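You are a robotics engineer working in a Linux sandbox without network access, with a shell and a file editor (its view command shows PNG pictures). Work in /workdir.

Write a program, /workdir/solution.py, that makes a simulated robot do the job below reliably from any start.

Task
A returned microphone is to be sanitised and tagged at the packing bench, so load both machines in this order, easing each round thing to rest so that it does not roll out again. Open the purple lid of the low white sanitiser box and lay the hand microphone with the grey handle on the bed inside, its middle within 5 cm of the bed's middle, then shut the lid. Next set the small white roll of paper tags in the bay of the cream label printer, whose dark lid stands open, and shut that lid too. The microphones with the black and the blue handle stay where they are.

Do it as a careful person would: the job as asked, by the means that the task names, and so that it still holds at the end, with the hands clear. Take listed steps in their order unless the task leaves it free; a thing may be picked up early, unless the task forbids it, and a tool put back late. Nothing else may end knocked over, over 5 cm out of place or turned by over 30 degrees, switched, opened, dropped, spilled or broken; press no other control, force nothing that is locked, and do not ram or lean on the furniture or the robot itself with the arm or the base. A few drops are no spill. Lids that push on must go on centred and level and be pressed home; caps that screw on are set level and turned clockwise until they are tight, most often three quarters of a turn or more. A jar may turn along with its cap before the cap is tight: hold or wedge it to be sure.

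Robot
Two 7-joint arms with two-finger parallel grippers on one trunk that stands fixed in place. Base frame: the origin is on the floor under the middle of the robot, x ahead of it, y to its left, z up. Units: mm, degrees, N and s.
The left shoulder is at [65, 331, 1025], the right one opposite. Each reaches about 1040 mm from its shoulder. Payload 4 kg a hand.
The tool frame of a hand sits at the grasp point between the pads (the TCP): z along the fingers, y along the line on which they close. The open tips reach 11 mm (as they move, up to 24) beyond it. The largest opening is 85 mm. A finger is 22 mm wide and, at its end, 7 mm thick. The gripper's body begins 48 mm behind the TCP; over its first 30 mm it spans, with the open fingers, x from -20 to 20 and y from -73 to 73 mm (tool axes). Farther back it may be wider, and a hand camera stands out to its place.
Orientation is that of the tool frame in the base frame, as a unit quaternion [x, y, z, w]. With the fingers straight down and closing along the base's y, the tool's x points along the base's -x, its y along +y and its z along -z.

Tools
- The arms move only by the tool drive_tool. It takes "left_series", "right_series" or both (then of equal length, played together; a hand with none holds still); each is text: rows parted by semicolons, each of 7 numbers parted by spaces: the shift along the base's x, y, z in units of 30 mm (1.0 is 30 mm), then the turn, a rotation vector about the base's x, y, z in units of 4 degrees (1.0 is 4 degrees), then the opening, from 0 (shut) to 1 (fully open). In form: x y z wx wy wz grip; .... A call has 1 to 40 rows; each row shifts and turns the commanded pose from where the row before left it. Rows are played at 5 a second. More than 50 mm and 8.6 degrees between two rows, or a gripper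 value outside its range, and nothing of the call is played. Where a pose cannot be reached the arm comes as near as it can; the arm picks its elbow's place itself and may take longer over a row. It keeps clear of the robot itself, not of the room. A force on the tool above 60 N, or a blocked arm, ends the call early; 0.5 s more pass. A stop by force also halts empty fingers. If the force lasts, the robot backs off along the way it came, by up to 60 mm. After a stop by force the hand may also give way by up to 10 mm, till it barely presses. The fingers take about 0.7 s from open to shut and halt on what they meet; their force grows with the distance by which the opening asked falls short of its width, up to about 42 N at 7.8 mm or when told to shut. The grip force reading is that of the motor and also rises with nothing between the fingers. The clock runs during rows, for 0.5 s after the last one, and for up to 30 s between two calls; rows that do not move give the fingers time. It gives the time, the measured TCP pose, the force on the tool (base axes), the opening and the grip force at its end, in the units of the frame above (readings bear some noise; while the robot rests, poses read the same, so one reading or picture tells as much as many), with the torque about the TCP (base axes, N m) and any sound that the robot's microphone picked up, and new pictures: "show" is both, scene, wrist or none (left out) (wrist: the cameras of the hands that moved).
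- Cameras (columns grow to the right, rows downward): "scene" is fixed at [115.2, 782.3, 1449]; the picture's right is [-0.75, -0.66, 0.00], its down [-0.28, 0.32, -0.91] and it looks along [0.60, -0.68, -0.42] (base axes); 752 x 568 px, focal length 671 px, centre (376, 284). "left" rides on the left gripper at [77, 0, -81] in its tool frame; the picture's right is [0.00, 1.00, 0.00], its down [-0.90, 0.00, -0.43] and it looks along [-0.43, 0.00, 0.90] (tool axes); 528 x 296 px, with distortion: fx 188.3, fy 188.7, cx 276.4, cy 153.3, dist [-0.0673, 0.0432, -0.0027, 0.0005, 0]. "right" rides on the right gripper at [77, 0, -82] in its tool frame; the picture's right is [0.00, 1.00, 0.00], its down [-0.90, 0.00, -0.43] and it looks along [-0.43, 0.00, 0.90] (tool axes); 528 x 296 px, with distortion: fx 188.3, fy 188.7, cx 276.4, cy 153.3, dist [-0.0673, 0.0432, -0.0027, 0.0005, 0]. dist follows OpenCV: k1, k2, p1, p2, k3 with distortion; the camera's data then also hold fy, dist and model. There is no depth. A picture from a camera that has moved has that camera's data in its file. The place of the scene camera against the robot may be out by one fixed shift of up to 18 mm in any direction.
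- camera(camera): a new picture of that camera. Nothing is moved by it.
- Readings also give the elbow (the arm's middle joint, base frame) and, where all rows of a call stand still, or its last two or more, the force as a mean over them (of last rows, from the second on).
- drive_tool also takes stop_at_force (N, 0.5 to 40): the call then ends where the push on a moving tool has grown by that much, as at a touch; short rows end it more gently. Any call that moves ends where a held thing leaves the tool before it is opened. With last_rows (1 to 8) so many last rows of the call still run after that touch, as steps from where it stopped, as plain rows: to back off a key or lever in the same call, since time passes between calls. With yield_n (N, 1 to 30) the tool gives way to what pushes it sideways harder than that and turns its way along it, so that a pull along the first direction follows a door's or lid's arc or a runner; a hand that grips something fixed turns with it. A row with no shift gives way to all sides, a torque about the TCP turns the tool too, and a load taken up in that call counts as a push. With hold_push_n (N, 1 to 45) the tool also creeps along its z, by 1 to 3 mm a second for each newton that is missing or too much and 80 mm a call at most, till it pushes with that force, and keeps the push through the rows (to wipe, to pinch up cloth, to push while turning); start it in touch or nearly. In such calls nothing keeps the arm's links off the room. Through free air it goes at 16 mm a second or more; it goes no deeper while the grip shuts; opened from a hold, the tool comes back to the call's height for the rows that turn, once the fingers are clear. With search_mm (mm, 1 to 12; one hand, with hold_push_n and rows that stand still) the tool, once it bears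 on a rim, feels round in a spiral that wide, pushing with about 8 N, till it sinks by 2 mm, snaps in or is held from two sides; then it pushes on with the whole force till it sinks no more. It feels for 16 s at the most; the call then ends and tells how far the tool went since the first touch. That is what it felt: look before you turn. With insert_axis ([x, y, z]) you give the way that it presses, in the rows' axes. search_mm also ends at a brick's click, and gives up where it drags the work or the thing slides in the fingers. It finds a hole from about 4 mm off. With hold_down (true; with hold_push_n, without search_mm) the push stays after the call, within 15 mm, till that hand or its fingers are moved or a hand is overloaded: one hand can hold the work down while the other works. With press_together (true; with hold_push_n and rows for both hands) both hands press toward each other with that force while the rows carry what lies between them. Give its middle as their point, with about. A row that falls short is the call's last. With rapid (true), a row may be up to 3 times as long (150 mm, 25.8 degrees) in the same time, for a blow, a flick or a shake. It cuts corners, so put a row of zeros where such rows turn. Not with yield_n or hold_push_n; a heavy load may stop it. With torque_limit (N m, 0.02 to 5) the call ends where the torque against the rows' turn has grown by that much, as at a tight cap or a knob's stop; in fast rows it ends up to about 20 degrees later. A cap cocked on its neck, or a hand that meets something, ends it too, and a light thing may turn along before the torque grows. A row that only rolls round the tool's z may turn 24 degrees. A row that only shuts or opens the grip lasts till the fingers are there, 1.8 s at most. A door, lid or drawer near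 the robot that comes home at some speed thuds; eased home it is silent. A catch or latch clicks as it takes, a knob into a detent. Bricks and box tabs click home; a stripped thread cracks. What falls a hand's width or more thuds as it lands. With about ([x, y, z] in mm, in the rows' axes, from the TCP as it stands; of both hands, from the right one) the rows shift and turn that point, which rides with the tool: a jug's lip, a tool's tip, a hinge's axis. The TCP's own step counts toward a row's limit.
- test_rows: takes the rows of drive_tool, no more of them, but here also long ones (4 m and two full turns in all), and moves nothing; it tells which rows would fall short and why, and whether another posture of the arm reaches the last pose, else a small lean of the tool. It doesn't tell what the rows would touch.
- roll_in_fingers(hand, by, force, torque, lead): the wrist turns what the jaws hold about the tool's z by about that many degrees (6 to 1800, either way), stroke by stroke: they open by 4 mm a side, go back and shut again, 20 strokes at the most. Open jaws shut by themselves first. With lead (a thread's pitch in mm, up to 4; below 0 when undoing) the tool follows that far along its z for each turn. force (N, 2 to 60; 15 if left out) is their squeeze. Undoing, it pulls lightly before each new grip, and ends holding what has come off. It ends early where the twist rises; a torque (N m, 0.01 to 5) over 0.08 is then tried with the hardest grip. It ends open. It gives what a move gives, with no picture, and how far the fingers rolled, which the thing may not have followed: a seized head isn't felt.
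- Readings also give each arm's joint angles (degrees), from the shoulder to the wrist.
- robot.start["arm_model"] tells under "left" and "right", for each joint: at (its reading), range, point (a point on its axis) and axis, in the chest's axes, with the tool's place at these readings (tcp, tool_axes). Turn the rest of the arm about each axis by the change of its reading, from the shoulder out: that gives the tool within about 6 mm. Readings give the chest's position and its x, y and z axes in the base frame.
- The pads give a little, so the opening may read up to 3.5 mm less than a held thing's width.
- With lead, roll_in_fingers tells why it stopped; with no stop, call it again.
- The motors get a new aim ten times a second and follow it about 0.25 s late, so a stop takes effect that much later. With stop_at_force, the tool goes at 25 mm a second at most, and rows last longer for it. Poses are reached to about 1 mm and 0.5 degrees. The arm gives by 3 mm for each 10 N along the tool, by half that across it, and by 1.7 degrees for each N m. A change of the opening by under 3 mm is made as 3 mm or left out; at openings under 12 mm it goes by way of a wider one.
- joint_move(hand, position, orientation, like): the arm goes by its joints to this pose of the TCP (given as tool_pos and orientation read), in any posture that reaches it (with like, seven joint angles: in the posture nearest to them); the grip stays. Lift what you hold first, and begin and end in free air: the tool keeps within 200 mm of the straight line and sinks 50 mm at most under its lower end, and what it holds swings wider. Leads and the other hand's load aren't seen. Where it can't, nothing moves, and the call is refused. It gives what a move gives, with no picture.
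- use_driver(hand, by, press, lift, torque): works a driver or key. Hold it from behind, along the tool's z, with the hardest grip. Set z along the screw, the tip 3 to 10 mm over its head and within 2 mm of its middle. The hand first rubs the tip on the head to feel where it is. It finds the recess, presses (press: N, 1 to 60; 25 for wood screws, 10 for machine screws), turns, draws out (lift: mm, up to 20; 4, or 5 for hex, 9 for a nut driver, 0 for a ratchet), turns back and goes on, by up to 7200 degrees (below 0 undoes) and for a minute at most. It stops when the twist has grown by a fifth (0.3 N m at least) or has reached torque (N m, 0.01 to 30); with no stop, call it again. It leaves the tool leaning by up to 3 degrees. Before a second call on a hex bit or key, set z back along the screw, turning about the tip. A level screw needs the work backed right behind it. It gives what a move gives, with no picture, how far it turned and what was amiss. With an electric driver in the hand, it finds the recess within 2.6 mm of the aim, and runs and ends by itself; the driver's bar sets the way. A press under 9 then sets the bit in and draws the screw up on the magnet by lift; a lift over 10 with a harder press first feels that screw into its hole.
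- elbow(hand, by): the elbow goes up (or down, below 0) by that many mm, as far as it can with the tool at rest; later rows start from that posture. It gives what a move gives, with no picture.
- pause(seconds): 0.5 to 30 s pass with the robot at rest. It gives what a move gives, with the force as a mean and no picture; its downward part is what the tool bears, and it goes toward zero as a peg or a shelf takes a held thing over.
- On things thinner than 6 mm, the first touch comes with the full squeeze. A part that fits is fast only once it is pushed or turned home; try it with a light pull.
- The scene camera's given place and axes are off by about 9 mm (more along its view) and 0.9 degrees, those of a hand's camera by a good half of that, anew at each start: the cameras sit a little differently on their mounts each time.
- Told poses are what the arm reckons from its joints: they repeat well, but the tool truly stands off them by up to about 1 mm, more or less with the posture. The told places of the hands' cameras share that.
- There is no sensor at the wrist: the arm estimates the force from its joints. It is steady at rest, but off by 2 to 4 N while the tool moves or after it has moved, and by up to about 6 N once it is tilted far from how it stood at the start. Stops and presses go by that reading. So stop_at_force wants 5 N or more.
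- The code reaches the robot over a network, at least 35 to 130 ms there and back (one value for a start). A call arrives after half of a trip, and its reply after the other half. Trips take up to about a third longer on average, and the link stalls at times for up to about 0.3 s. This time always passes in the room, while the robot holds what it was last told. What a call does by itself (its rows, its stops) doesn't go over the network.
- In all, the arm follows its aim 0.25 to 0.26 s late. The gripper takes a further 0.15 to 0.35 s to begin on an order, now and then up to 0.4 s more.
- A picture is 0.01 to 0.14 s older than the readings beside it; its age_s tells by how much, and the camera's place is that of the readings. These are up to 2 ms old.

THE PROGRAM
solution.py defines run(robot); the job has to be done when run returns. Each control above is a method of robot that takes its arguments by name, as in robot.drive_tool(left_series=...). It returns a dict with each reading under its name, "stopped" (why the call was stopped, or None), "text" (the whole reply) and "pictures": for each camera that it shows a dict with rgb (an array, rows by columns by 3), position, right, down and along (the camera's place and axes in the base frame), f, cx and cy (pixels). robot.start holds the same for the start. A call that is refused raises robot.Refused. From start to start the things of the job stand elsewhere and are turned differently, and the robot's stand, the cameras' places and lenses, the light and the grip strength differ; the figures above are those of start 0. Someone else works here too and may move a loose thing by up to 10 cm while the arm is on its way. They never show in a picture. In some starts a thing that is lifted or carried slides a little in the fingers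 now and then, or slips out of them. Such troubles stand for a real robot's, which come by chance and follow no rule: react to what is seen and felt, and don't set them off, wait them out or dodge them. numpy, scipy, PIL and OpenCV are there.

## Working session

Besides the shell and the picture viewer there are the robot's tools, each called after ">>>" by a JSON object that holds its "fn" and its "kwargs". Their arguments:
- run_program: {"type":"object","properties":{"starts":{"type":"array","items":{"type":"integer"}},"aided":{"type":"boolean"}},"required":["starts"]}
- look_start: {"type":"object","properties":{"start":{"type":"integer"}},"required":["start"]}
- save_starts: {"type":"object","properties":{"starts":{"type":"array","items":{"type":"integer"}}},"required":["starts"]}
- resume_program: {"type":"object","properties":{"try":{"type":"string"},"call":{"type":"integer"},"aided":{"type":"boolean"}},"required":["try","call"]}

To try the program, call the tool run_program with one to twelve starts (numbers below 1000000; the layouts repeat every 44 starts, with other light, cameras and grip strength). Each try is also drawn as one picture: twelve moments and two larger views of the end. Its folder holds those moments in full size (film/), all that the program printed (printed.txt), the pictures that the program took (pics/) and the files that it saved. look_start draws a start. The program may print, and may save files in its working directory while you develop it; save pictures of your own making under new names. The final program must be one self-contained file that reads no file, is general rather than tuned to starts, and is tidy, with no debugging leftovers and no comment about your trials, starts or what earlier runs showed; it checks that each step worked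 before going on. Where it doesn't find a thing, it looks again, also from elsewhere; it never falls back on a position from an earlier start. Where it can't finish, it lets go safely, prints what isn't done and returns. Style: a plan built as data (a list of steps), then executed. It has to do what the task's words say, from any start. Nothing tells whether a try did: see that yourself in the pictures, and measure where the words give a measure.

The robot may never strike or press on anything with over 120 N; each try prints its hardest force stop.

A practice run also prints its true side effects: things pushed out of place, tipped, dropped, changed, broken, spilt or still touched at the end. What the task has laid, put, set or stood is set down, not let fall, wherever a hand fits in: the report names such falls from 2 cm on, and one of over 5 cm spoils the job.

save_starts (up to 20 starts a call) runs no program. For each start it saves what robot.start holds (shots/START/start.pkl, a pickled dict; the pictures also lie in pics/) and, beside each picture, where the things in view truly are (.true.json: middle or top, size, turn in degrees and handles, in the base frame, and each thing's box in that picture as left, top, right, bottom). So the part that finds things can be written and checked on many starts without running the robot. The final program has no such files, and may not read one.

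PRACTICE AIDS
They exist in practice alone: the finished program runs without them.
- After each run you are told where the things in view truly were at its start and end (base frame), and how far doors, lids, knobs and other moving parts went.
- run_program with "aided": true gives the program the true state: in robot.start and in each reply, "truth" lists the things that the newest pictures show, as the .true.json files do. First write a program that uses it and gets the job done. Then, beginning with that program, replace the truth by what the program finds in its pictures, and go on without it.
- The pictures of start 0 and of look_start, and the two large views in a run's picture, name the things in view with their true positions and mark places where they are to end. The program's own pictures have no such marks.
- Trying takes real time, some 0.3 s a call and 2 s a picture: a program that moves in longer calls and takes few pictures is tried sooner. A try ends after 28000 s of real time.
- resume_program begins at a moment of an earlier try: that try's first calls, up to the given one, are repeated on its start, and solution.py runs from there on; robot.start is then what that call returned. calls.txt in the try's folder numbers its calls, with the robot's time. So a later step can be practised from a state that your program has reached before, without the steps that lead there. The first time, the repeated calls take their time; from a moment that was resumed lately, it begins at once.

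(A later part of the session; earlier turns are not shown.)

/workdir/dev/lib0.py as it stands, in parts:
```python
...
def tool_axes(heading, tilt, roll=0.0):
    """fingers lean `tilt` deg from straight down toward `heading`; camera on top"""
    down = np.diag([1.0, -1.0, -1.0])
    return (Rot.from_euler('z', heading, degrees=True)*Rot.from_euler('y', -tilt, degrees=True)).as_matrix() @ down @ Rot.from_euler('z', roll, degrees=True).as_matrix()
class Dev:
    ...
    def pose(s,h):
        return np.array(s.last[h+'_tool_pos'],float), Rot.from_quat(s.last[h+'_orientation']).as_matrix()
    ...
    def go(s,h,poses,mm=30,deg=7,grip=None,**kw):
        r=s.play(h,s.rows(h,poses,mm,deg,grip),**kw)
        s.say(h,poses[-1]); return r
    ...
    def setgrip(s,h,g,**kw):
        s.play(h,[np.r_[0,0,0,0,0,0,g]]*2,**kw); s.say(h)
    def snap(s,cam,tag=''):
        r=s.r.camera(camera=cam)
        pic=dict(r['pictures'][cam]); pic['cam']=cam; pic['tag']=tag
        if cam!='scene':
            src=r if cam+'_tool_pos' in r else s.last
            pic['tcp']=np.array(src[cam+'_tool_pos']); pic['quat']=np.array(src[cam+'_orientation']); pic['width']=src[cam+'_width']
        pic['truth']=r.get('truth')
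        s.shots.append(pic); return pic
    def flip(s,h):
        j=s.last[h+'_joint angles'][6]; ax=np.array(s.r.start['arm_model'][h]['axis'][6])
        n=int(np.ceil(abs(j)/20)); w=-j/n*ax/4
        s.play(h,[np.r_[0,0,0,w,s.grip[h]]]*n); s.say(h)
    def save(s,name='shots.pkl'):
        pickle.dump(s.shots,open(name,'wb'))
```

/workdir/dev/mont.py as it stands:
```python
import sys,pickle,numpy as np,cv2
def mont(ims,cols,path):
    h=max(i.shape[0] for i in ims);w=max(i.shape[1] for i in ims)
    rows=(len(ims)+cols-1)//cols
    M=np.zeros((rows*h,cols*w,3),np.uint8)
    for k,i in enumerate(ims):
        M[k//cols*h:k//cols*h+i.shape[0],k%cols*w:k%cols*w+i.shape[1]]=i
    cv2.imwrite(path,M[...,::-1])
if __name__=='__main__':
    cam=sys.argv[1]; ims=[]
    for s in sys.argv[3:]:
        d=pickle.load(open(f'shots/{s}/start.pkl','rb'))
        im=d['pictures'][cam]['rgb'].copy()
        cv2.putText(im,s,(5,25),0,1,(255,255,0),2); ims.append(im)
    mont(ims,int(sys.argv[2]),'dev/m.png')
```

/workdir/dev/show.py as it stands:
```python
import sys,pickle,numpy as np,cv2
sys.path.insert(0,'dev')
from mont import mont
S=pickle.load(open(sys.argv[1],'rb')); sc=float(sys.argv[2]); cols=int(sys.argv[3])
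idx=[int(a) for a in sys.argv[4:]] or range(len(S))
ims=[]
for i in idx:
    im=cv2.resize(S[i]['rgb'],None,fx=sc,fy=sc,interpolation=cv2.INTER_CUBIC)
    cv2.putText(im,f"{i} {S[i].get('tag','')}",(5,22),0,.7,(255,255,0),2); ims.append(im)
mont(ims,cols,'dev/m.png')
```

View /workdir/dev/m.png

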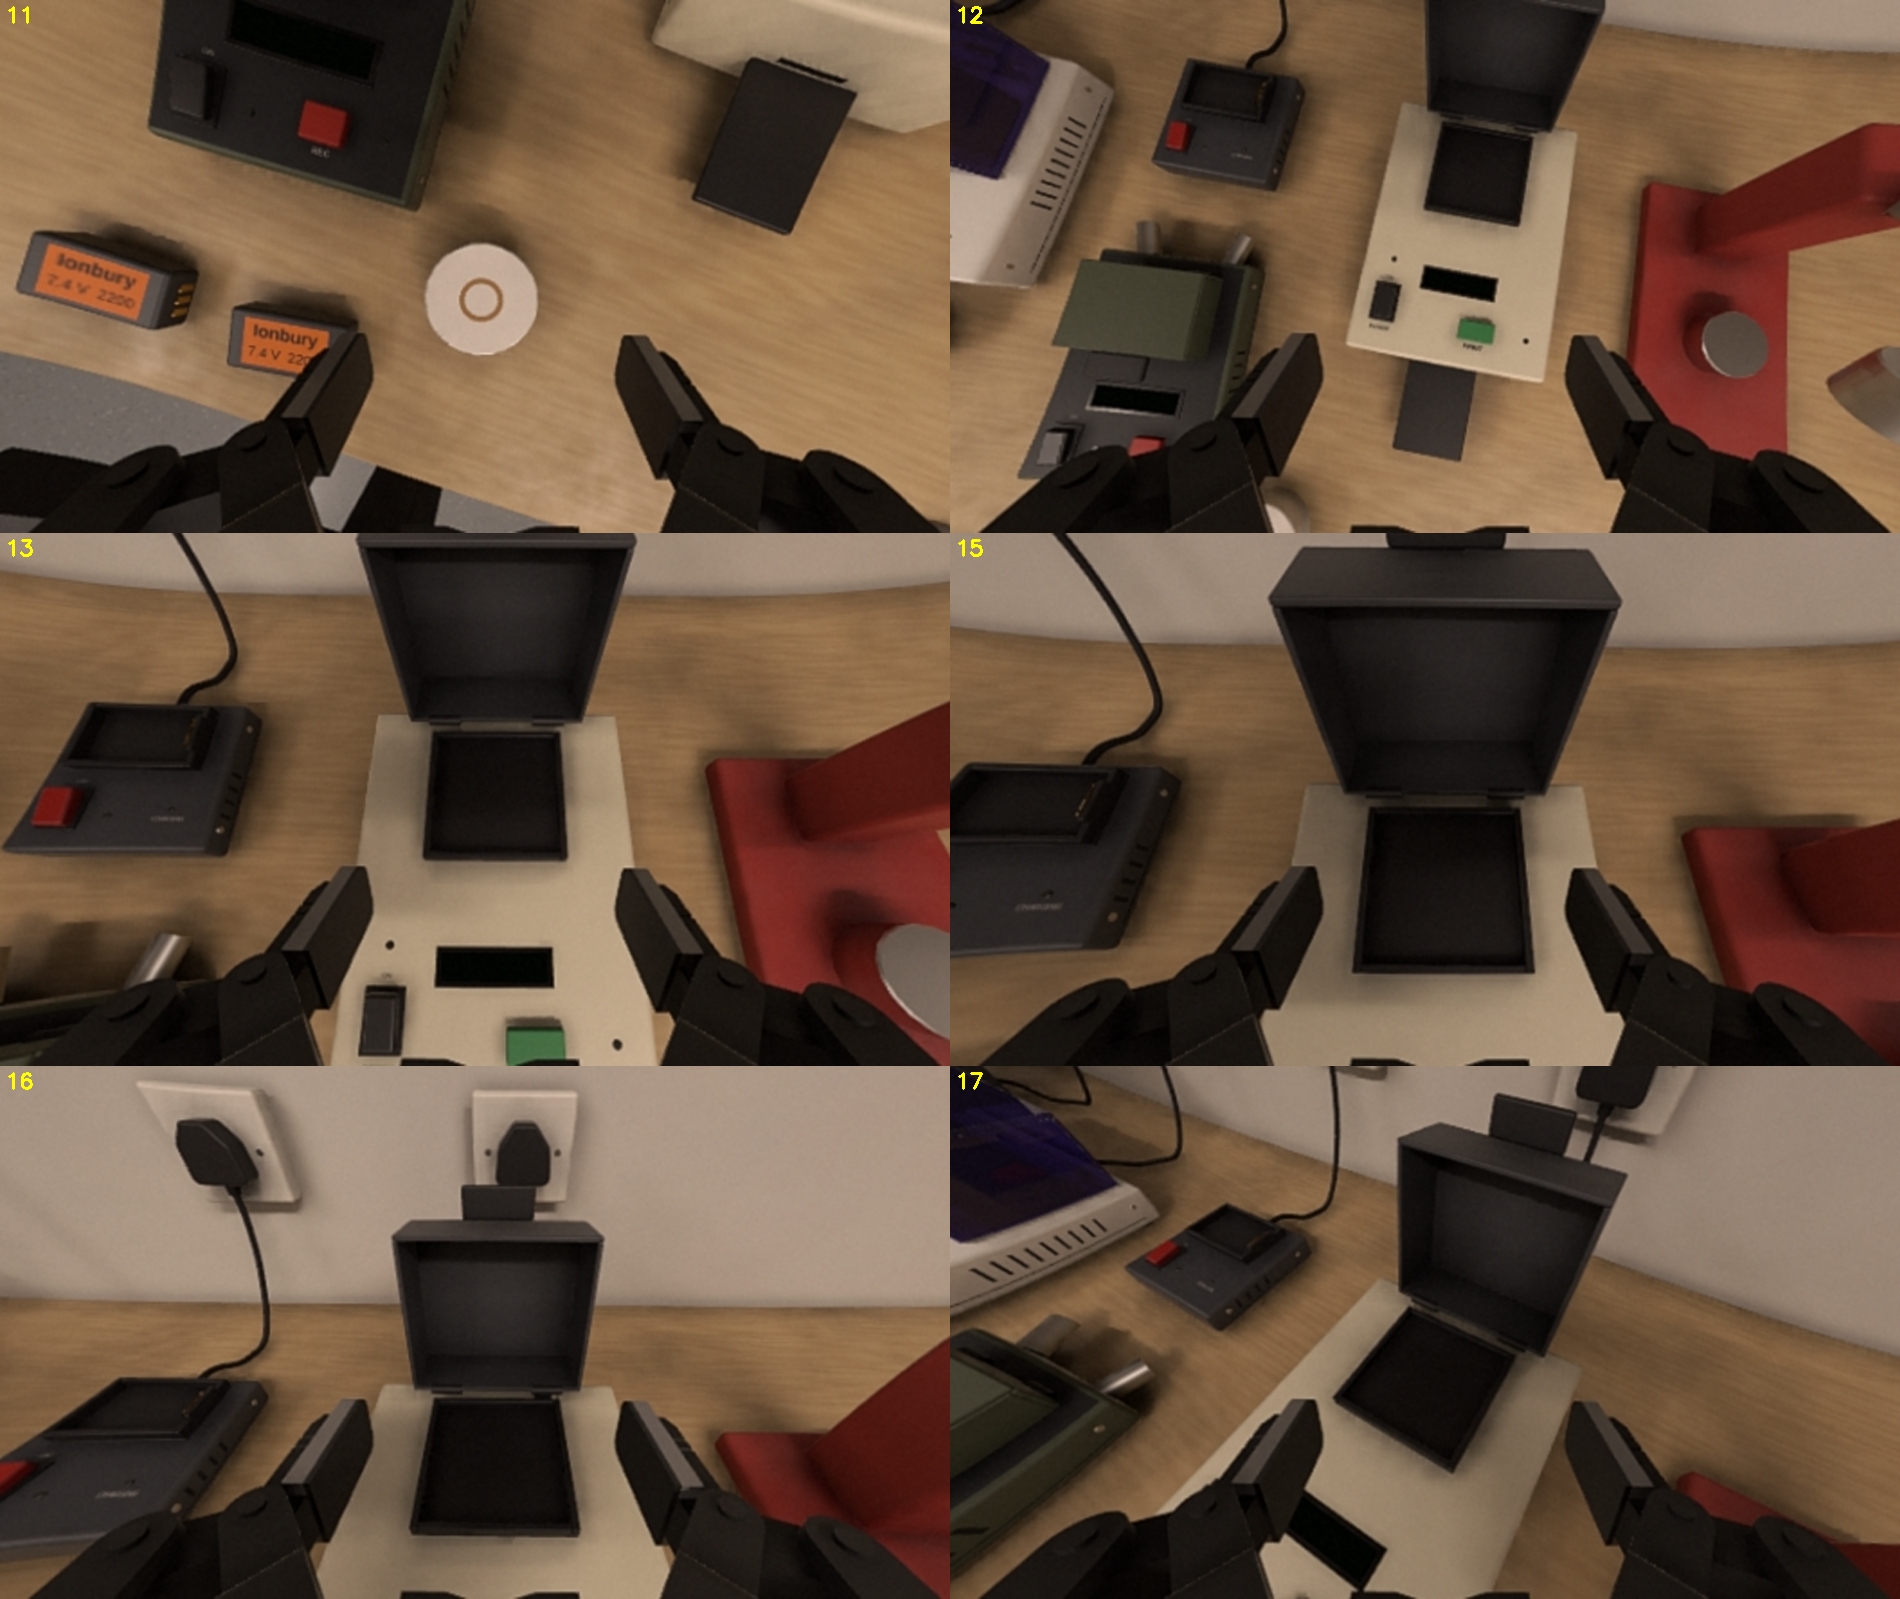

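```bash
cd /workdir; python3 - <<'E'
import pickle,json,glob
S=pickle.load(open('runs/004_start0/shots.pkl','rb'))
T={}
for s in S:
    for t in s['truth'] or []: T[(t['name'],str(t.get('centre')))]=t
for k in (0,1,2,10,23,24):
  for f in glob.glob(f'shots/{k}/pics/*.true.json'):
    for t in json.load(open(f))['things']:
        t.pop('box',None)
        if t['name'] not in('hand microphone','tag roll'): T[(t['name'],str(t.get('centre')))]=t
for k in sorted(T):
    t=T[k]
    if 'cord' in k[0] or 'badge' in k[0] and 'press' not in k[0]: continue
    print(t['name'],{a:b for a,b in t.items() if a not in('name','shut_open','moves','axis','tilt')})
E
```

```text
badge press {'centre': [815.0, -370.0, 955.0], 'size': [140.0, 270.0, 150.0], 'yaw': -90.0, 'foot_top_z': [880.0, 1030.0]}
badge press lever {'centre': [758.0, -370.0, 1120.0], 'handles': [[677.0, -370.0, 1216.0]], 'pivot': [900.0, -370.0, 1015.0], 'now': -42.0}
battery pack {'centre': [500.0, 200.0, 890.0], 'size': [70.0, 38.0, 21.0], 'yaw': -90.0, 'foot_top_z': [880.0, 901.0]}
battery pack {'centre': [500.0, 90.0, 890.0], 'size': [70.0, 38.0, 21.0], 'yaw': -80.0, 'foot_top_z': [880.0, 901.0]}
dry cabinet {'centre': [870.0, 800.0, 1045.0], 'size': [320.0, 280.0, 330.0], 'yaw': -90.0, 'foot_top_z': [880.0, 1210.0]}
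dry cabinet door {'centre': [718.0, 793.0, 1012.0], 'handles': [[677.0, 670.0, 1020.0]], 'pivot': [719.0, 960.0, 1020.0], 'now': 0.0}
foam windscreen {'centre': [530.0, 720.0, 912.0], 'corners': [[514.0, 749.0, 923.0], [501.0, 704.0, 923.0], [546.0, 691.0, 923.0], [559.0, 736.0, 923.0]], 'top_z': 954.0}
foam windscreen {'centre': [530.0, 810.0, 912.0], 'corners': [[514.0, 839.0, 923.0], [501.0, 794.0, 923.0], [546.0, 781.0, 923.0], [559.0, 826.0, 923.0]], 'top_z': 954.0}
hand microphone {'centre': [490.0, 431.0, 902.0], 'size': [160.0, 44.0, 46.0], 'yaw': -80.0, 'foot_top_z': [878.0, 926.0]}
hand microphone {'centre': [560.0, 441.0, 902.0], 'size': [160.0, 44.0, 46.0], 'yaw': -85.0, 'foot_top_z': [878.0, 926.0]}
hand microphone {'centre': [662.0, 389.0, 902.0], 'size': [160.0, 44.0, 46.0], 'yaw': -76.0, 'foot_top_z': [878.0, 926.0]}
label printer {'centre': [810.0, -130.0, 914.0], 'size': [160.0, 300.0, 68.0], 'yaw': -90.0, 'foot_top_z': [880.0, 948.0]}
label printer lid {'centre': [986.0, -130.0, 992.0], 'handles': [[1007.0, -130.0, 1048.0]], 'pivot': [950.0, -130.0, 944.0], 'now': 100.0}
label printer plug {'centre': [1122.0, -150.0, 1051.0], 'size': [46.0, 46.0, 40.0], 'yaw': -90.0, 'foot_top_z': [1028.0, 1074.0]}
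label printer power switch {'centre': [780.0, -75.0, 944.0], 'handles': [[788.0, -75.0, 949.0]], 'pivot': [780.0, -75.0, 944.0], 'now': -7.0}
label printer print key {'centre': [770.0, -150.0, 942.0], 'handles': [[770.0, -150.0, 946.0]], 'now': -0.0}
label printer roll bay {'top': [900.0, -130.0, 942.0], 'size': [72.0, 72.0], 'yaw': -90.0}
microphone sanitiser {'centre': [840.0, 410.0, 905.0], 'size': [280.0, 220.0, 51.0], 'yaw': -90.0, 'foot_top_z': [880.0, 931.0]}
microphone sanitiser lid {'centre': [879.0, 410.0, 966.0], 'handles': [[808.0, 410.0, 981.0]], 'pivot': [940.0, 410.0, 924.0], 'now': -0.0}
microphone sanitiser plug {'centre': [1122.0, 370.0, 1131.0], 'size': [46.0, 46.0, 40.0], 'yaw': -90.0, 'foot_top_z': [1108.0, 1154.0]}
microphone sanitiser power switch {'centre': [765.0, 520.0, 924.0], 'handles': [[773.0, 520.0, 929.0]], 'pivot': [765.0, 520.0, 924.0], 'now': -7.0}
microphone sanitiser start key {'centre': [765.0, 340.0, 922.0], 'handles': [[765.0, 340.0, 926.0]], 'now': -0.0}
pack charger {'centre': [930.0, 130.0, 901.0], 'size': [120.0, 120.0, 42.0], 'yaw': -90.0, 'foot_top_z': [880.0, 922.0]}
pack charger  switch {'centre': [900.0, 165.0, 912.0], 'handles': [[908.0, 165.0, 917.0]], 'pivot': [900.0, 165.0, 912.0], 'now': -7.0}
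pack charger bay contact {'centre': [955.0, 95.0, 916.0], 'now': -0.0}
tag roll {'centre': [568.0, -9.0, 895.0], 'size': [62.0, 62.0, 30.0], 'yaw': 15.0, 'foot_top_z': [880.0, 910.0]}
```

```bash
cd /workdir; cat > dev/ba0.py <<'E'
import pickle,numpy as np
from scipy.spatial.transform import Rotation as Rot
from scipy.optimize import least_squares
np.set_printoptions(precision=1,suppress=True,linewidth=150)
S=pickle.load(open('runs/004_start0/shots.pkl','rb'))
def proj(p,X,c=np.zeros(6)):
    A=np.array([p['right'],p['down'],p['along']])
    q=(X-p['position'])@A.T-c[:3]
    q=q@Rot.from_rotvec(c[3:],degrees=True).as_matrix()
    x,y=q[...,0]/q[...,2],q[...,1]/q[...,2]
    k1,k2,p1,p2,k3=p.get('dist',np.zeros(5)); r=x*x+y*y; f=1+k1*r+k2*r*r+k3*r**3
    return np.stack([p['f']*(x*f+2*p1*x*y+p2*(r+2*x*x))+p['cx'],p.get('fy',p['f'])*(y*f+p1*(r+2*y*y)+2*p2*x*y)+p['cy']],-1)
def ba(obs,tw,th,sc,x0):
    names=sorted({k for o in obs.values() for k in o})
    def res(v):
        c=v[:6];X=v[6:].reshape(-1,3);r=[c[:3]/5,c[3:]/.5]
        for i,o in obs.items():
            for k,(a,b) in o.items():
                r.append((proj(S[i],X[names.index(k)],c)-(np.array([a%tw,b%th])+.5)/sc+.5)/.6)
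        return np.concatenate(r)
    s=least_squares(res,np.r_[np.zeros(6),np.tile(x0,len(names))],loss='soft_l1')
    print('cam',np.round(s.x[:6],2).tolist(),'rms',np.sqrt(np.mean(s.fun[6:]**2))*.6)
    for k,X in zip(names,s.x[6:].reshape(-1,3)): print(k,X)
if __name__=='__main__':
  ba({1:dict(tBL=(398,113),tBR=(701,108),tFL=(388,248),tFR=(712,246),aL=(521,275),aR=(578,275),bFL=(398,369),dTL=(475,324),dTR=(537,324),dBL=(475,348),dBR=(537,348)),
  2:dict(tBL=(1377,132),tBR=(1832,130),tFL=(1352,349),tFR=(1857,351),aL=(1556,393),aR=(1648,393),dTL=(1495,435),dTR=(1582,436),dBL=(1493,471),dBR=(1583,472)),
  3:dict(tBL=(341,685),tBR=(765,680),tFL=(248,831),tFR=(861,829),uL=(322,910),uR=(786,909),aL=(492,870),aR=(609,870),dTR=(524,1004),dBL=(396,1052),dBR=(524,1053)),
  5:dict(tBL=(1347,646),tBR=(1853,643),tFL=(1284,864),tFR=(1920,863),uL=(1366,911),uR=(1832,911),aL=(1539,917),aR=(1658,917),dTL=(1463,1008),dTR=(1574,1009),dBL=(1459,1053),dBR=(1575,1054)),
  6:dict(tBL=(455,1226),tBR=(840,1376),tFL=(317,1323),aL=(420,1431),aR=(497,1474),bFL=(242,1481),dTL=(361,1492),dTR=(426,1542),dBL=(334,1516)),
  8:dict(tBL=(1455,1418),tBR=(1751,1419),tFL=(1381,1497),tFR=(1820,1497),aL=(1558,1515),aR=(1641,1515),dTL=(1472,1645),dTR=(1576,1646),dBL=(1461,1683),dBR=(1575,1685))},1049,588,1.9867,[850,410,930.])
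  ba({12:dict(yBL=(1441,123),yBR=(1532,137),yFL=(1424,210),yFR=(1521,225),bBL=(1404,103),bBR=(1577,130),bFL=(1347,344),bFR=(1544,381),dTL=(1424,265),dTR=(1498,277),dBL=(1419,288),dBR=(1495,302),hL=(1427,112),hR=(1553,130)),
  13:dict(yBL=(431,732),yBR=(561,732),yFL=(423,859),yFR=(567,860),bBL=(379,716),bBR=(615,716),dTL=(437,946),dTR=(552,947),dBL=(434,987),dBR=(554,988),hL=(412,720),hR=(583,722),rL=(357,543),rR=(636,544)),
  15:dict(yBL=(1367,807),yBR=(1521,807),yFL=(1352,972),yFR=(1534,972),bBL=(1308,786),bBR=(1582,787),hL=(1343,794),hR=(1546,795),rL=(1269,600),rR=(1622,601),tL=(1301,549),tR=(1588,550)),
  16:dict(yBL=(426,1398),yBR=(564,1399),yFL=(411,1532),yFR=(579,1533),bBL=(382,1386),bBR=(612,1387),hL=(415,1389),hR=(580,1390),rL=(392,1237),rR=(603,1239),tL=(408,1221),tR=(587,1221),aL=(461,1185),aR=(535,1186)),
  17:dict(yFL=(1335,1397),yFR=(1453,1470),yBR=(1515,1356),yBL=(1411,1306),bBL=(1381,1279),bBR=(1580,1369),hL=(1398,1291),hR=(1546,1355),rL=(1398,1139),rR=(1613,1200),tL=(1441,1123),tR=(1627,1174),aL=(1494,1094),aR=(1577,1114),dTR=(1387,1552))},950,533,1.8,[900,-130,940.])
E
python3 dev/ba0.py
```

```text
cam [3.86, 3.24, 6.46, -0.08, -0.43, -0.01] rms 0.5289495404899501
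aL [802.7 427.3 985.1]
aR [803.  384.7 985.7]
bFL [733.6 542.8 920.2]
dBL [751.6 473.1 923.5]
dBR [751.8 417.5 923.2]
dTL [772.6 473.5 923. ]
dTR [772.8 418.3 924.2]
tBL [938.7 529.4 985.9]
tBR [939.2 283.6 986.8]
tFL [823.5 530.2 983.7]
tFR [822.9 283.  986.2]
uL [821.7 530.1 926.3]
uR [822.2 281.9 926.7]
cam [0.38, 3.2, 1.17, -0.06, -0.08, -0.44] rms 0.62210022092723
aL [1006.1 -106.1 1055. ]
aR [1008.6 -149.4 1053.8]
bBL [956.8 -48.3 936.4]
bBR [ 955.3 -205.9  940. ]
bFL [739.7 -49.3 936.9]
bFR [ 737.5 -220.3  893.9]
dBL [794.1 -97.2 940.8]
dBR [ 794.4 -158.1  941.9]
dTL [813.7 -97.1 938.2]
dTR [ 813.3 -158.2  938.8]
hL [946.6 -73.4 945.7]
hR [ 948.5 -183.1  944.5]
rL [ 964.6  -73.5 1041.3]
rR [ 965.1 -182.5 1041.6]
tL [1012.   -70.3 1031.1]
tR [1006.1 -182.3 1034.4]
yBL [941.1 -85.8 942.1]
yBR [ 938.3 -167.8  947.4]
yFL [859.5 -87.7 942.6]
yFR [ 859.7 -167.8  943.9]
```

```bash
cd /workdir; cat > dev/e2.py <<'E'
def tr(r,name):
    for t in r.get('truth') or []:
        if t['name']==name: return t
def pinch(piv,rel,a,tilt,head=0,reach=14.6):
    P=np.array(piv)+Rot.from_euler('y',a,degrees=True).apply(rel)
    R=tool_axes(head,tilt)
    return P-R[:,2]*reach,R
def run(robot):
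    d=Dev(robot); T=tool_axes
    try:
        d.flip('left'); d.flip('right')
        piv=(940,410,924); rel=(-135,0,57)
        d.go('left',[((600,410,1150),T(0,45))],grip=.8)
        p,R=pinch(piv,rel,0,60)
        d.go('left',[(p-R[:,2]*50,R)]); d.snap('left')
        d.go('left',[(p,R)],mm=10,stop_at_force=10); d.snap('left')
        d.setgrip('left',.47); d.snap('left','pinch'); d.snap('scene')
        for a in (10,20,30):
            r=d.go('left',[pinch(piv,rel,a-5,60),pinch(piv,rel,a,60)],mm=8); print('  lid',a,tr(d.snap('left',str(a)),'microphone sanitiser lid')['now'])
        d.setgrip('left',.7); robot.pause(seconds=1); now=tr(d.snap('left','free'),'microphone sanitiser lid')['now']; print('  free',now)
        if abs(now-30)>8: 
            d.go('left',[(p-R[:,2]*50,R),(p,R)],mm=10); now=0
        d.setgrip('left',.47)
        for a in range(int(round(now/10))*10+10,101,10):
            r=d.go('left',[pinch(piv,rel,a-5,60+max(0,a-65)/5),pinch(piv,rel,a,60+max(0,a-60)/5)],mm=8); print('  lid',a,tr(d.snap('left',str(a)),'microphone sanitiser lid')['now'])
        d.snap('scene')
        d.setgrip('left',.7)
        p,R=d.pose('left')
        d.go('left',[(p-R[:,2]*100,R)],grip=1);  print('  lid',tr(d.snap('left'),'microphone sanitiser lid')['now'])
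        d.go('left',[((820,410,1080),T(0,35))]); d.snap('left')
        d.go('left',[((840,410,990),T(0,45))]); d.snap('left')
        d.go('left',[((800,380,990),T(25,60))]); d.snap('left')
        d.go('left',[((760,410,1000),T(0,75))]); d.snap('left')
        d.go('left',[((600,410,1150),T(0,45))]); d.snap('scene')
    finally:
        d.save()
E
cat dev/lib0.py dev/e2.py > solution.py
```

```text
(no output)
```

>>> {"fn": "run_program", "kwargs": {"starts": [44], "aided": true}}

```text
start 44: the program ran to its end; ended at 53 s after 48 calls; force stops 0; side effects: none; picture: runs/005_start44/film.png
truly, at the start (base frame, mm): microphone sanitiser lid middle [879.0, 410.0, 966.0], turned to -0.0 degrees (shut 0.0, open 100.0); hand microphone middle [662.0, 389.0, 902.0], turned -76.0 degrees; tag roll middle [568.0, -9.0, 895.0], turned 15.0 degrees; label printer roll bay top [900.0, -130.0, 942.0], turned -90.0 degrees; label printer lid middle [986.0, -130.0, 992.0], turned to 100.0 degrees (shut 0.0, open 100.0); battery pack middle [500.0, 90.0, 890.0], turned -80.0 degrees; foam windscreen middle [530.0, 720.0, 912.0]; uncrimped badge middle [510.0, -270.0, 883.0], turned -90.0 degrees; hand microphone middle [490.0, 431.0, 902.0], turned -80.0 degrees; field recorder record key middle [626.0, 95.0, 917.0], slid to -0.0 (shut 0.0, open 3.0); uncrimped badge middle [510.0, -340.0, 883.0], turned -90.0 degrees; battery pack middle [500.0, 200.0, 890.0], turned -90.0 degrees; hand microphone middle [560.0, 441.0, 902.0], turned -85.0 degrees
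truly, at the end (base frame, mm): microphone sanitiser lid middle [1001.0, 410.0, 981.0], turned to 95.9 degrees (shut 0.0, open 100.0); hand microphone middle [662.0, 389.0, 902.0], turned -76.0 degrees; microphone sanitiser bed top [893.0, 410.0, 920.0], turned -90.0 degrees; tag roll middle [568.0, -9.0, 895.0], turned 15.0 degrees; label printer roll bay top [900.0, -130.0, 942.0], turned -90.0 degrees; label printer lid middle [986.0, -130.0, 992.0], turned to 100.0 degrees (shut 0.0, open 100.0); hand microphone middle [560.0, 441.0, 902.0], turned -85.0 degrees; hand microphone middle [490.0, 431.0, 902.0], turned -80.0 degrees; microphone sanitiser start key middle [778.0, 340.0, 922.0], slid to -0.0 (shut 0.0, open 3.0); dry cabinet  switch middle [726.0, 680.0, 1178.0], turned to -7.0 degrees (shut -7.0, open 7.0); microphone sanitiser power switch middle [778.0, 520.0, 924.0], turned to -7.0 degrees (shut -7.0, open 7.0); field recorder  switch middle [619.0, 160.0, 919.0], turned to -7.0 degrees (shut -7.0, open 7.0); battery pack middle [500.0, 200.0, 890.0], turned -90.0 degrees; microphone sanitiser middle [853.0, 410.0, 905.0], turned -90.0 degrees; field recorder battery lid middle [731.0, 123.0, 936.0], turned to -0.0 degrees (shut 0.0, open 100.0); battery pack middle [500.0, 90.0, 890.0], turned -80.0 degrees
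truly, parts that move: microphone sanitiser lid turns from 0 (shut) to 100 (open) degrees: -0 at the start, -0 to 96.5 on the way, 95.9 at the end; label printer lid turns from 0 (shut) to 100 (open) degrees: 100 at the start, 100 to 100 on the way, 100 at the end; field recorder record key slides from 0 (shut) to 3 (open) mm: -0 at the start, -0 to -0 on the way, -0 at the end; microphone sanitiser start key slides from 0 (shut) to 3 (open) mm: -0 at the start, -0 to -0 on the way, -0 at the end; dry cabinet  switch turns from -7 (shut) to 7 (open) degrees: -7 at the start, -7 to -7 on the way, -7 at the end; microphone sanitiser power switch turns from -7 (shut) to 7 (open) degrees: -7 at the start, -7 to -7 on the way, -7 at the end; field recorder  switch turns from -7 (shut) to 7 (open) degrees: -7 at the start, -7 to -7 on the way, -7 at the end; field recorder battery lid turns from 0 (shut) to 100 (open) degrees: -0 at the start, -0 to -0 on the way, -0 at the end
, -2.0] w 44.0 18.4 j [-19, 38, -17, 85, 22, -1, -10] el [299, 419, 1359] []
  lid 30 30.7
t22.8 left [ 839.7  409.9 1046.9]  F [0.5, 4.1, 0.0] w 59.6 0.2 j [-19, 38, -16, 85, 22, -1, -10] el [300, 419, 1359] []
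  free 30.7
t26.2 left [ 839.7  409.8 1046.8]  F [0.7, 3.2, 0.2] w 44.0 17.7 j [-19, 38, -17, 85, 22, -1, -10] el [300, 419, 1359] []
t27.6 left [ 860.4  409.5 1059.5] err [-0.2 -0.5 -2.2] 0.3deg F [2.7, -0.4, -5.0] w 44.0 18.4 j [-19, 39, -18, 78, 22, 5, -10] el [310, 421, 1351] []
  lid 40 40.5
t29.2 left [ 883.7  409.7 1068.6] err [-0.5 -0.3 -2.8] 0.8deg F [0.4, 0.1, -7.5] w 44.0 18.3 j [-18, 42, -19, 71, 22, 10, -9] el [324, 422, 1339] []
  lid 50 50.7
t30.9 left [ 909.1  413.4 1080.6] err [-0.1  3.4  3.9] 0.9deg F [0.2, 2.7, -9.7] w 44.0 18.2 j [-17, 45, -20, 65, 22, 12, -8] el [339, 423, 1326] []
  lid 60 63.0
t32.5 left [ 935.1  410.5 1077.8] err [0.6 0.5 0.6] 0.6deg F [-1.3, 4.7, -10.0] w 44.0 18.2 j [-17, 49, -22, 60, 22, 12, -6] el [358, 429, 1305] []
  lid 70 70.9
t34.0 left [ 958.9  410.1 1071.3] err [-0.7  0.1 -1.9] 0.5deg F [-2.2, 3.8, -7.8] w 44.0 17.9 j [-15, 52, -19, 55, 22, 12, -8] el [377, 420, 1287] []
  lid 80 78.1
t35.6 left [ 983.8  410.4 1065. ] err [0.1 0.4 0.1] 0.2deg F [-0.8, 4.8, -7.8] w 44.0 18.3 j [-14, 56, -20, 50, 23, 10, -6] el [395, 423, 1263] []
  lid 90 87.5
t37.2 left [1005.2  409.9 1055.3] err [-0.8 -0.1  2.8] 0.2deg F [-4.0, 3.7, -5.4] w 44.0 18.6 j [-14, 60, -20, 45, 23, 10, -5] el [411, 421, 1238] []
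  lid 100 96.4
t39.3 left [1005.4  409.6 1055.4]  F [0.6, 4.1, -0.2] w 59.6 0.1 j [-14, 60, -20, 46, 23, 8, -5] el [411, 421, 1238] []
t40.7 left [ 913.3  409.3 1093.5] err [ 0.9 -0.5  1.4] 0.0deg F [0.2, 3.8, -0.3] w 85.1 0.1 j [-16, 44, -16, 71, 20, -2, -9] el [336, 416, 1330] []
  lid 95.9
t42.5 left [ 819.9  409.9 1080.6] err [-0.1 -0.1  0.6] 0.1deg F [-0.3, 3.3, 0.4] w 85.1 0.0 j [-18, 43, -25, 51, 17, 54, -1] el [328, 423, 1335] []
t44.0 left [839.8 410.4 990.4] err [-0.2  0.4  0.4] 0.5deg F [0.4, 3.5, -0.5] w 85.1 0.2 j [-18, 44, -20, 72, 20, 23, -7] el [332, 426, 1331] []
t46.7 left [799.9 380.2 989. ] err [-0.1  0.2 -1. ] 0.2deg F [1.5, 4.0, -0.9] w 85.1 0.0 j [36, 47, 50, 94, 8, -2, -48] el [315, 154, 1310] []
t48.5 left [ 759.6  409.5 1000. ] err [-0.4 -0.5  0. ] 0.2deg F [0.3, 4.8, -1.6] w 85.1 0.1 j [19, 45, 45, 115, 26, -57, -41] el [347, 240, 1319] []
t52.6 left [ 599.7  410.3 1150.8] err [-0.3  0.3  0.8] 0.2deg F [0.0, 3.2, 0.3] w 85.1 0.1 j [54, 6, 76, 102, 147, -38, -141] el [98, 295, 1442] []
```

```bash
cd /workdir; head -12 runs/005_start44/printed.txt | cut -c1-130; python3 - <<'E'
import pickle
S=pickle.load(open('runs/005_start44/shots.pkl','rb'))
for i,s in enumerate(S):
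    T={t['name']:t for t in s['truth']}
    print(i,s['cam'],s['tag'],T.get('microphone sanitiser lid',{}).get('pivot'),T.get('microphone sanitiser lid',{}).get('handles'))
print(T.get('microphone sanitiser bed'))
E
python3 dev/show.py runs/005_start44/shots.pkl 1.5 2 2 6 10 14 17 18 19 20
```

```text
t2.6 left [ 270.3  609.9 1177.9]  F [0.1, 2.0, 0.0] w 85.1 0.1 j [-95, 10, -52, 76, 8, 98, -12] el [47, 394, 1441] []
t5.7 right [ 367.9  -79.5 1207.1]  F [-0.7, -0.7, 0.6] w 85.1 0.0 j [68, 14, 42, 63, -10, 106, 10] el [107, -234, 1432] []
t8.9 left [ 601.1  407.7 1150.8] err [ 1.1 -2.3  0.8] 0.5deg F [1.9, 3.2, 0.1] w 68.4 0.0 j [-70, 11, -66, 98, 6, 32, 5] el [76, 4
t10.9 left [ 748.3  410.8 1013.2] err [-0.8  0.8 -0.1] 0.3deg F [-0.2, 4.4, -0.9] w 68.4 0.1 j [-18, 30, -10, 106, 21, -16, -11] e
t13.7 left [792.2 410.6 988.5] err [-0.2  0.6  0.2] 0.3deg F [0.0, 4.4, 0.3] w 68.4 0.1 j [-16, 37, -8, 99, 19, -15, -10] el [300,
t15.4 left [791.5 409.2 988.9]  F [-1.3, 2.1, -0.5] w 44.0 17.9 j [-16, 37, -9, 98, 20, -15, -10] el [299, 403, 1363] []
t17.1 left [ 804.2  409.3 1010.9] err [-0.1 -0.7  0. ] 0.2deg F [-1.8, -0.4, -1.0] w 44.0 18.8 j [-17, 36, -11, 94, 20, -10, -11] 
  lid 10 10.2
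t18.7 left [ 820.4  409.4 1030.5] err [ 0.4 -0.6 -0.5] 0.2deg F [-1.5, 0.4, -1.3] w 44.0 17.8 j [-18, 36, -14, 90, 21, -5, -11] el
  lid 20 20.5
t20.4 left [ 839.5  409.8 1046.7] err [ 0.6 -0.2 -1.5] 0.4deg F [0.2, -0.7, -2.0] w 44.0 18.4 j [-19, 38, -17, 85, 22, -1, -10] el
  lid 30 30.7
0 left  [940.0, 410.0, 924.0] [[808.0, 410.0, 981.0]]
1 left  [940.0, 410.0, 924.0] [[808.0, 410.0, 981.0]]
2 left pinch [940.0, 410.0, 924.0] [[808.0, 410.0, 982.0]]
3 scene  [940.0, 410.0, 924.0] [[808.0, 410.0, 982.0]]
4 left 10 [940.0, 410.0, 924.0] [[820.0, 410.0, 1004.0]]
5 left 20 [940.0, 410.0, 924.0] [[836.0, 410.0, 1024.0]]
6 left 30 [940.0, 410.0, 924.0] [[856.0, 410.0, 1041.0]]
7 left free [940.0, 410.0, 924.0] [[856.0, 410.0, 1041.0]]
8 left 40 [940.0, 410.0, 924.0] [[877.0, 410.0, 1053.0]]
9 left 50 [940.0, 410.0, 924.0] [[901.0, 410.0, 1063.0]]
10 left 60 [941.0, 414.0, 932.0] [[927.0, 414.0, 1075.0]]
11 left 70 [945.0, 410.0, 928.0] [[953.0, 410.0, 1072.0]]
12 left 80 [948.0, 410.0, 924.0] [[978.0, 410.0, 1065.0]]
13 left 90 [951.0, 410.0, 924.0] [[1002.0, 410.0, 1058.0]]
14 left 100 [952.0, 410.0, 924.0] [[1024.0, 410.0, 1049.0]]
15 scene  [952.0, 410.0, 924.0] [[1024.0, 410.0, 1049.0]]
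16 left  [953.0, 410.0, 924.0] [[1023.0, 410.0, 1049.0]]
17 left  [953.0, 410.0, 924.0] [[1023.0, 410.0, 1049.0]]
18 left  [953.0, 410.0, 924.0] [[1023.0, 410.0, 1049.0]]
19 left  [953.0, 410.0, 924.0] [[1023.0, 410.0, 1049.0]]
20 left  [953.0, 410.0, 924.0] [[1023.0, 410.0, 1049.0]]
21 scene  [953.0, 410.0, 924.0] [[1023.0, 410.0, 1049.0]]
{'name': 'microphone sanitiser bed', 'top': [893.0, 410.0, 920.0], 'size': [200.0, 70.0], 'yaw': -90.0}
```

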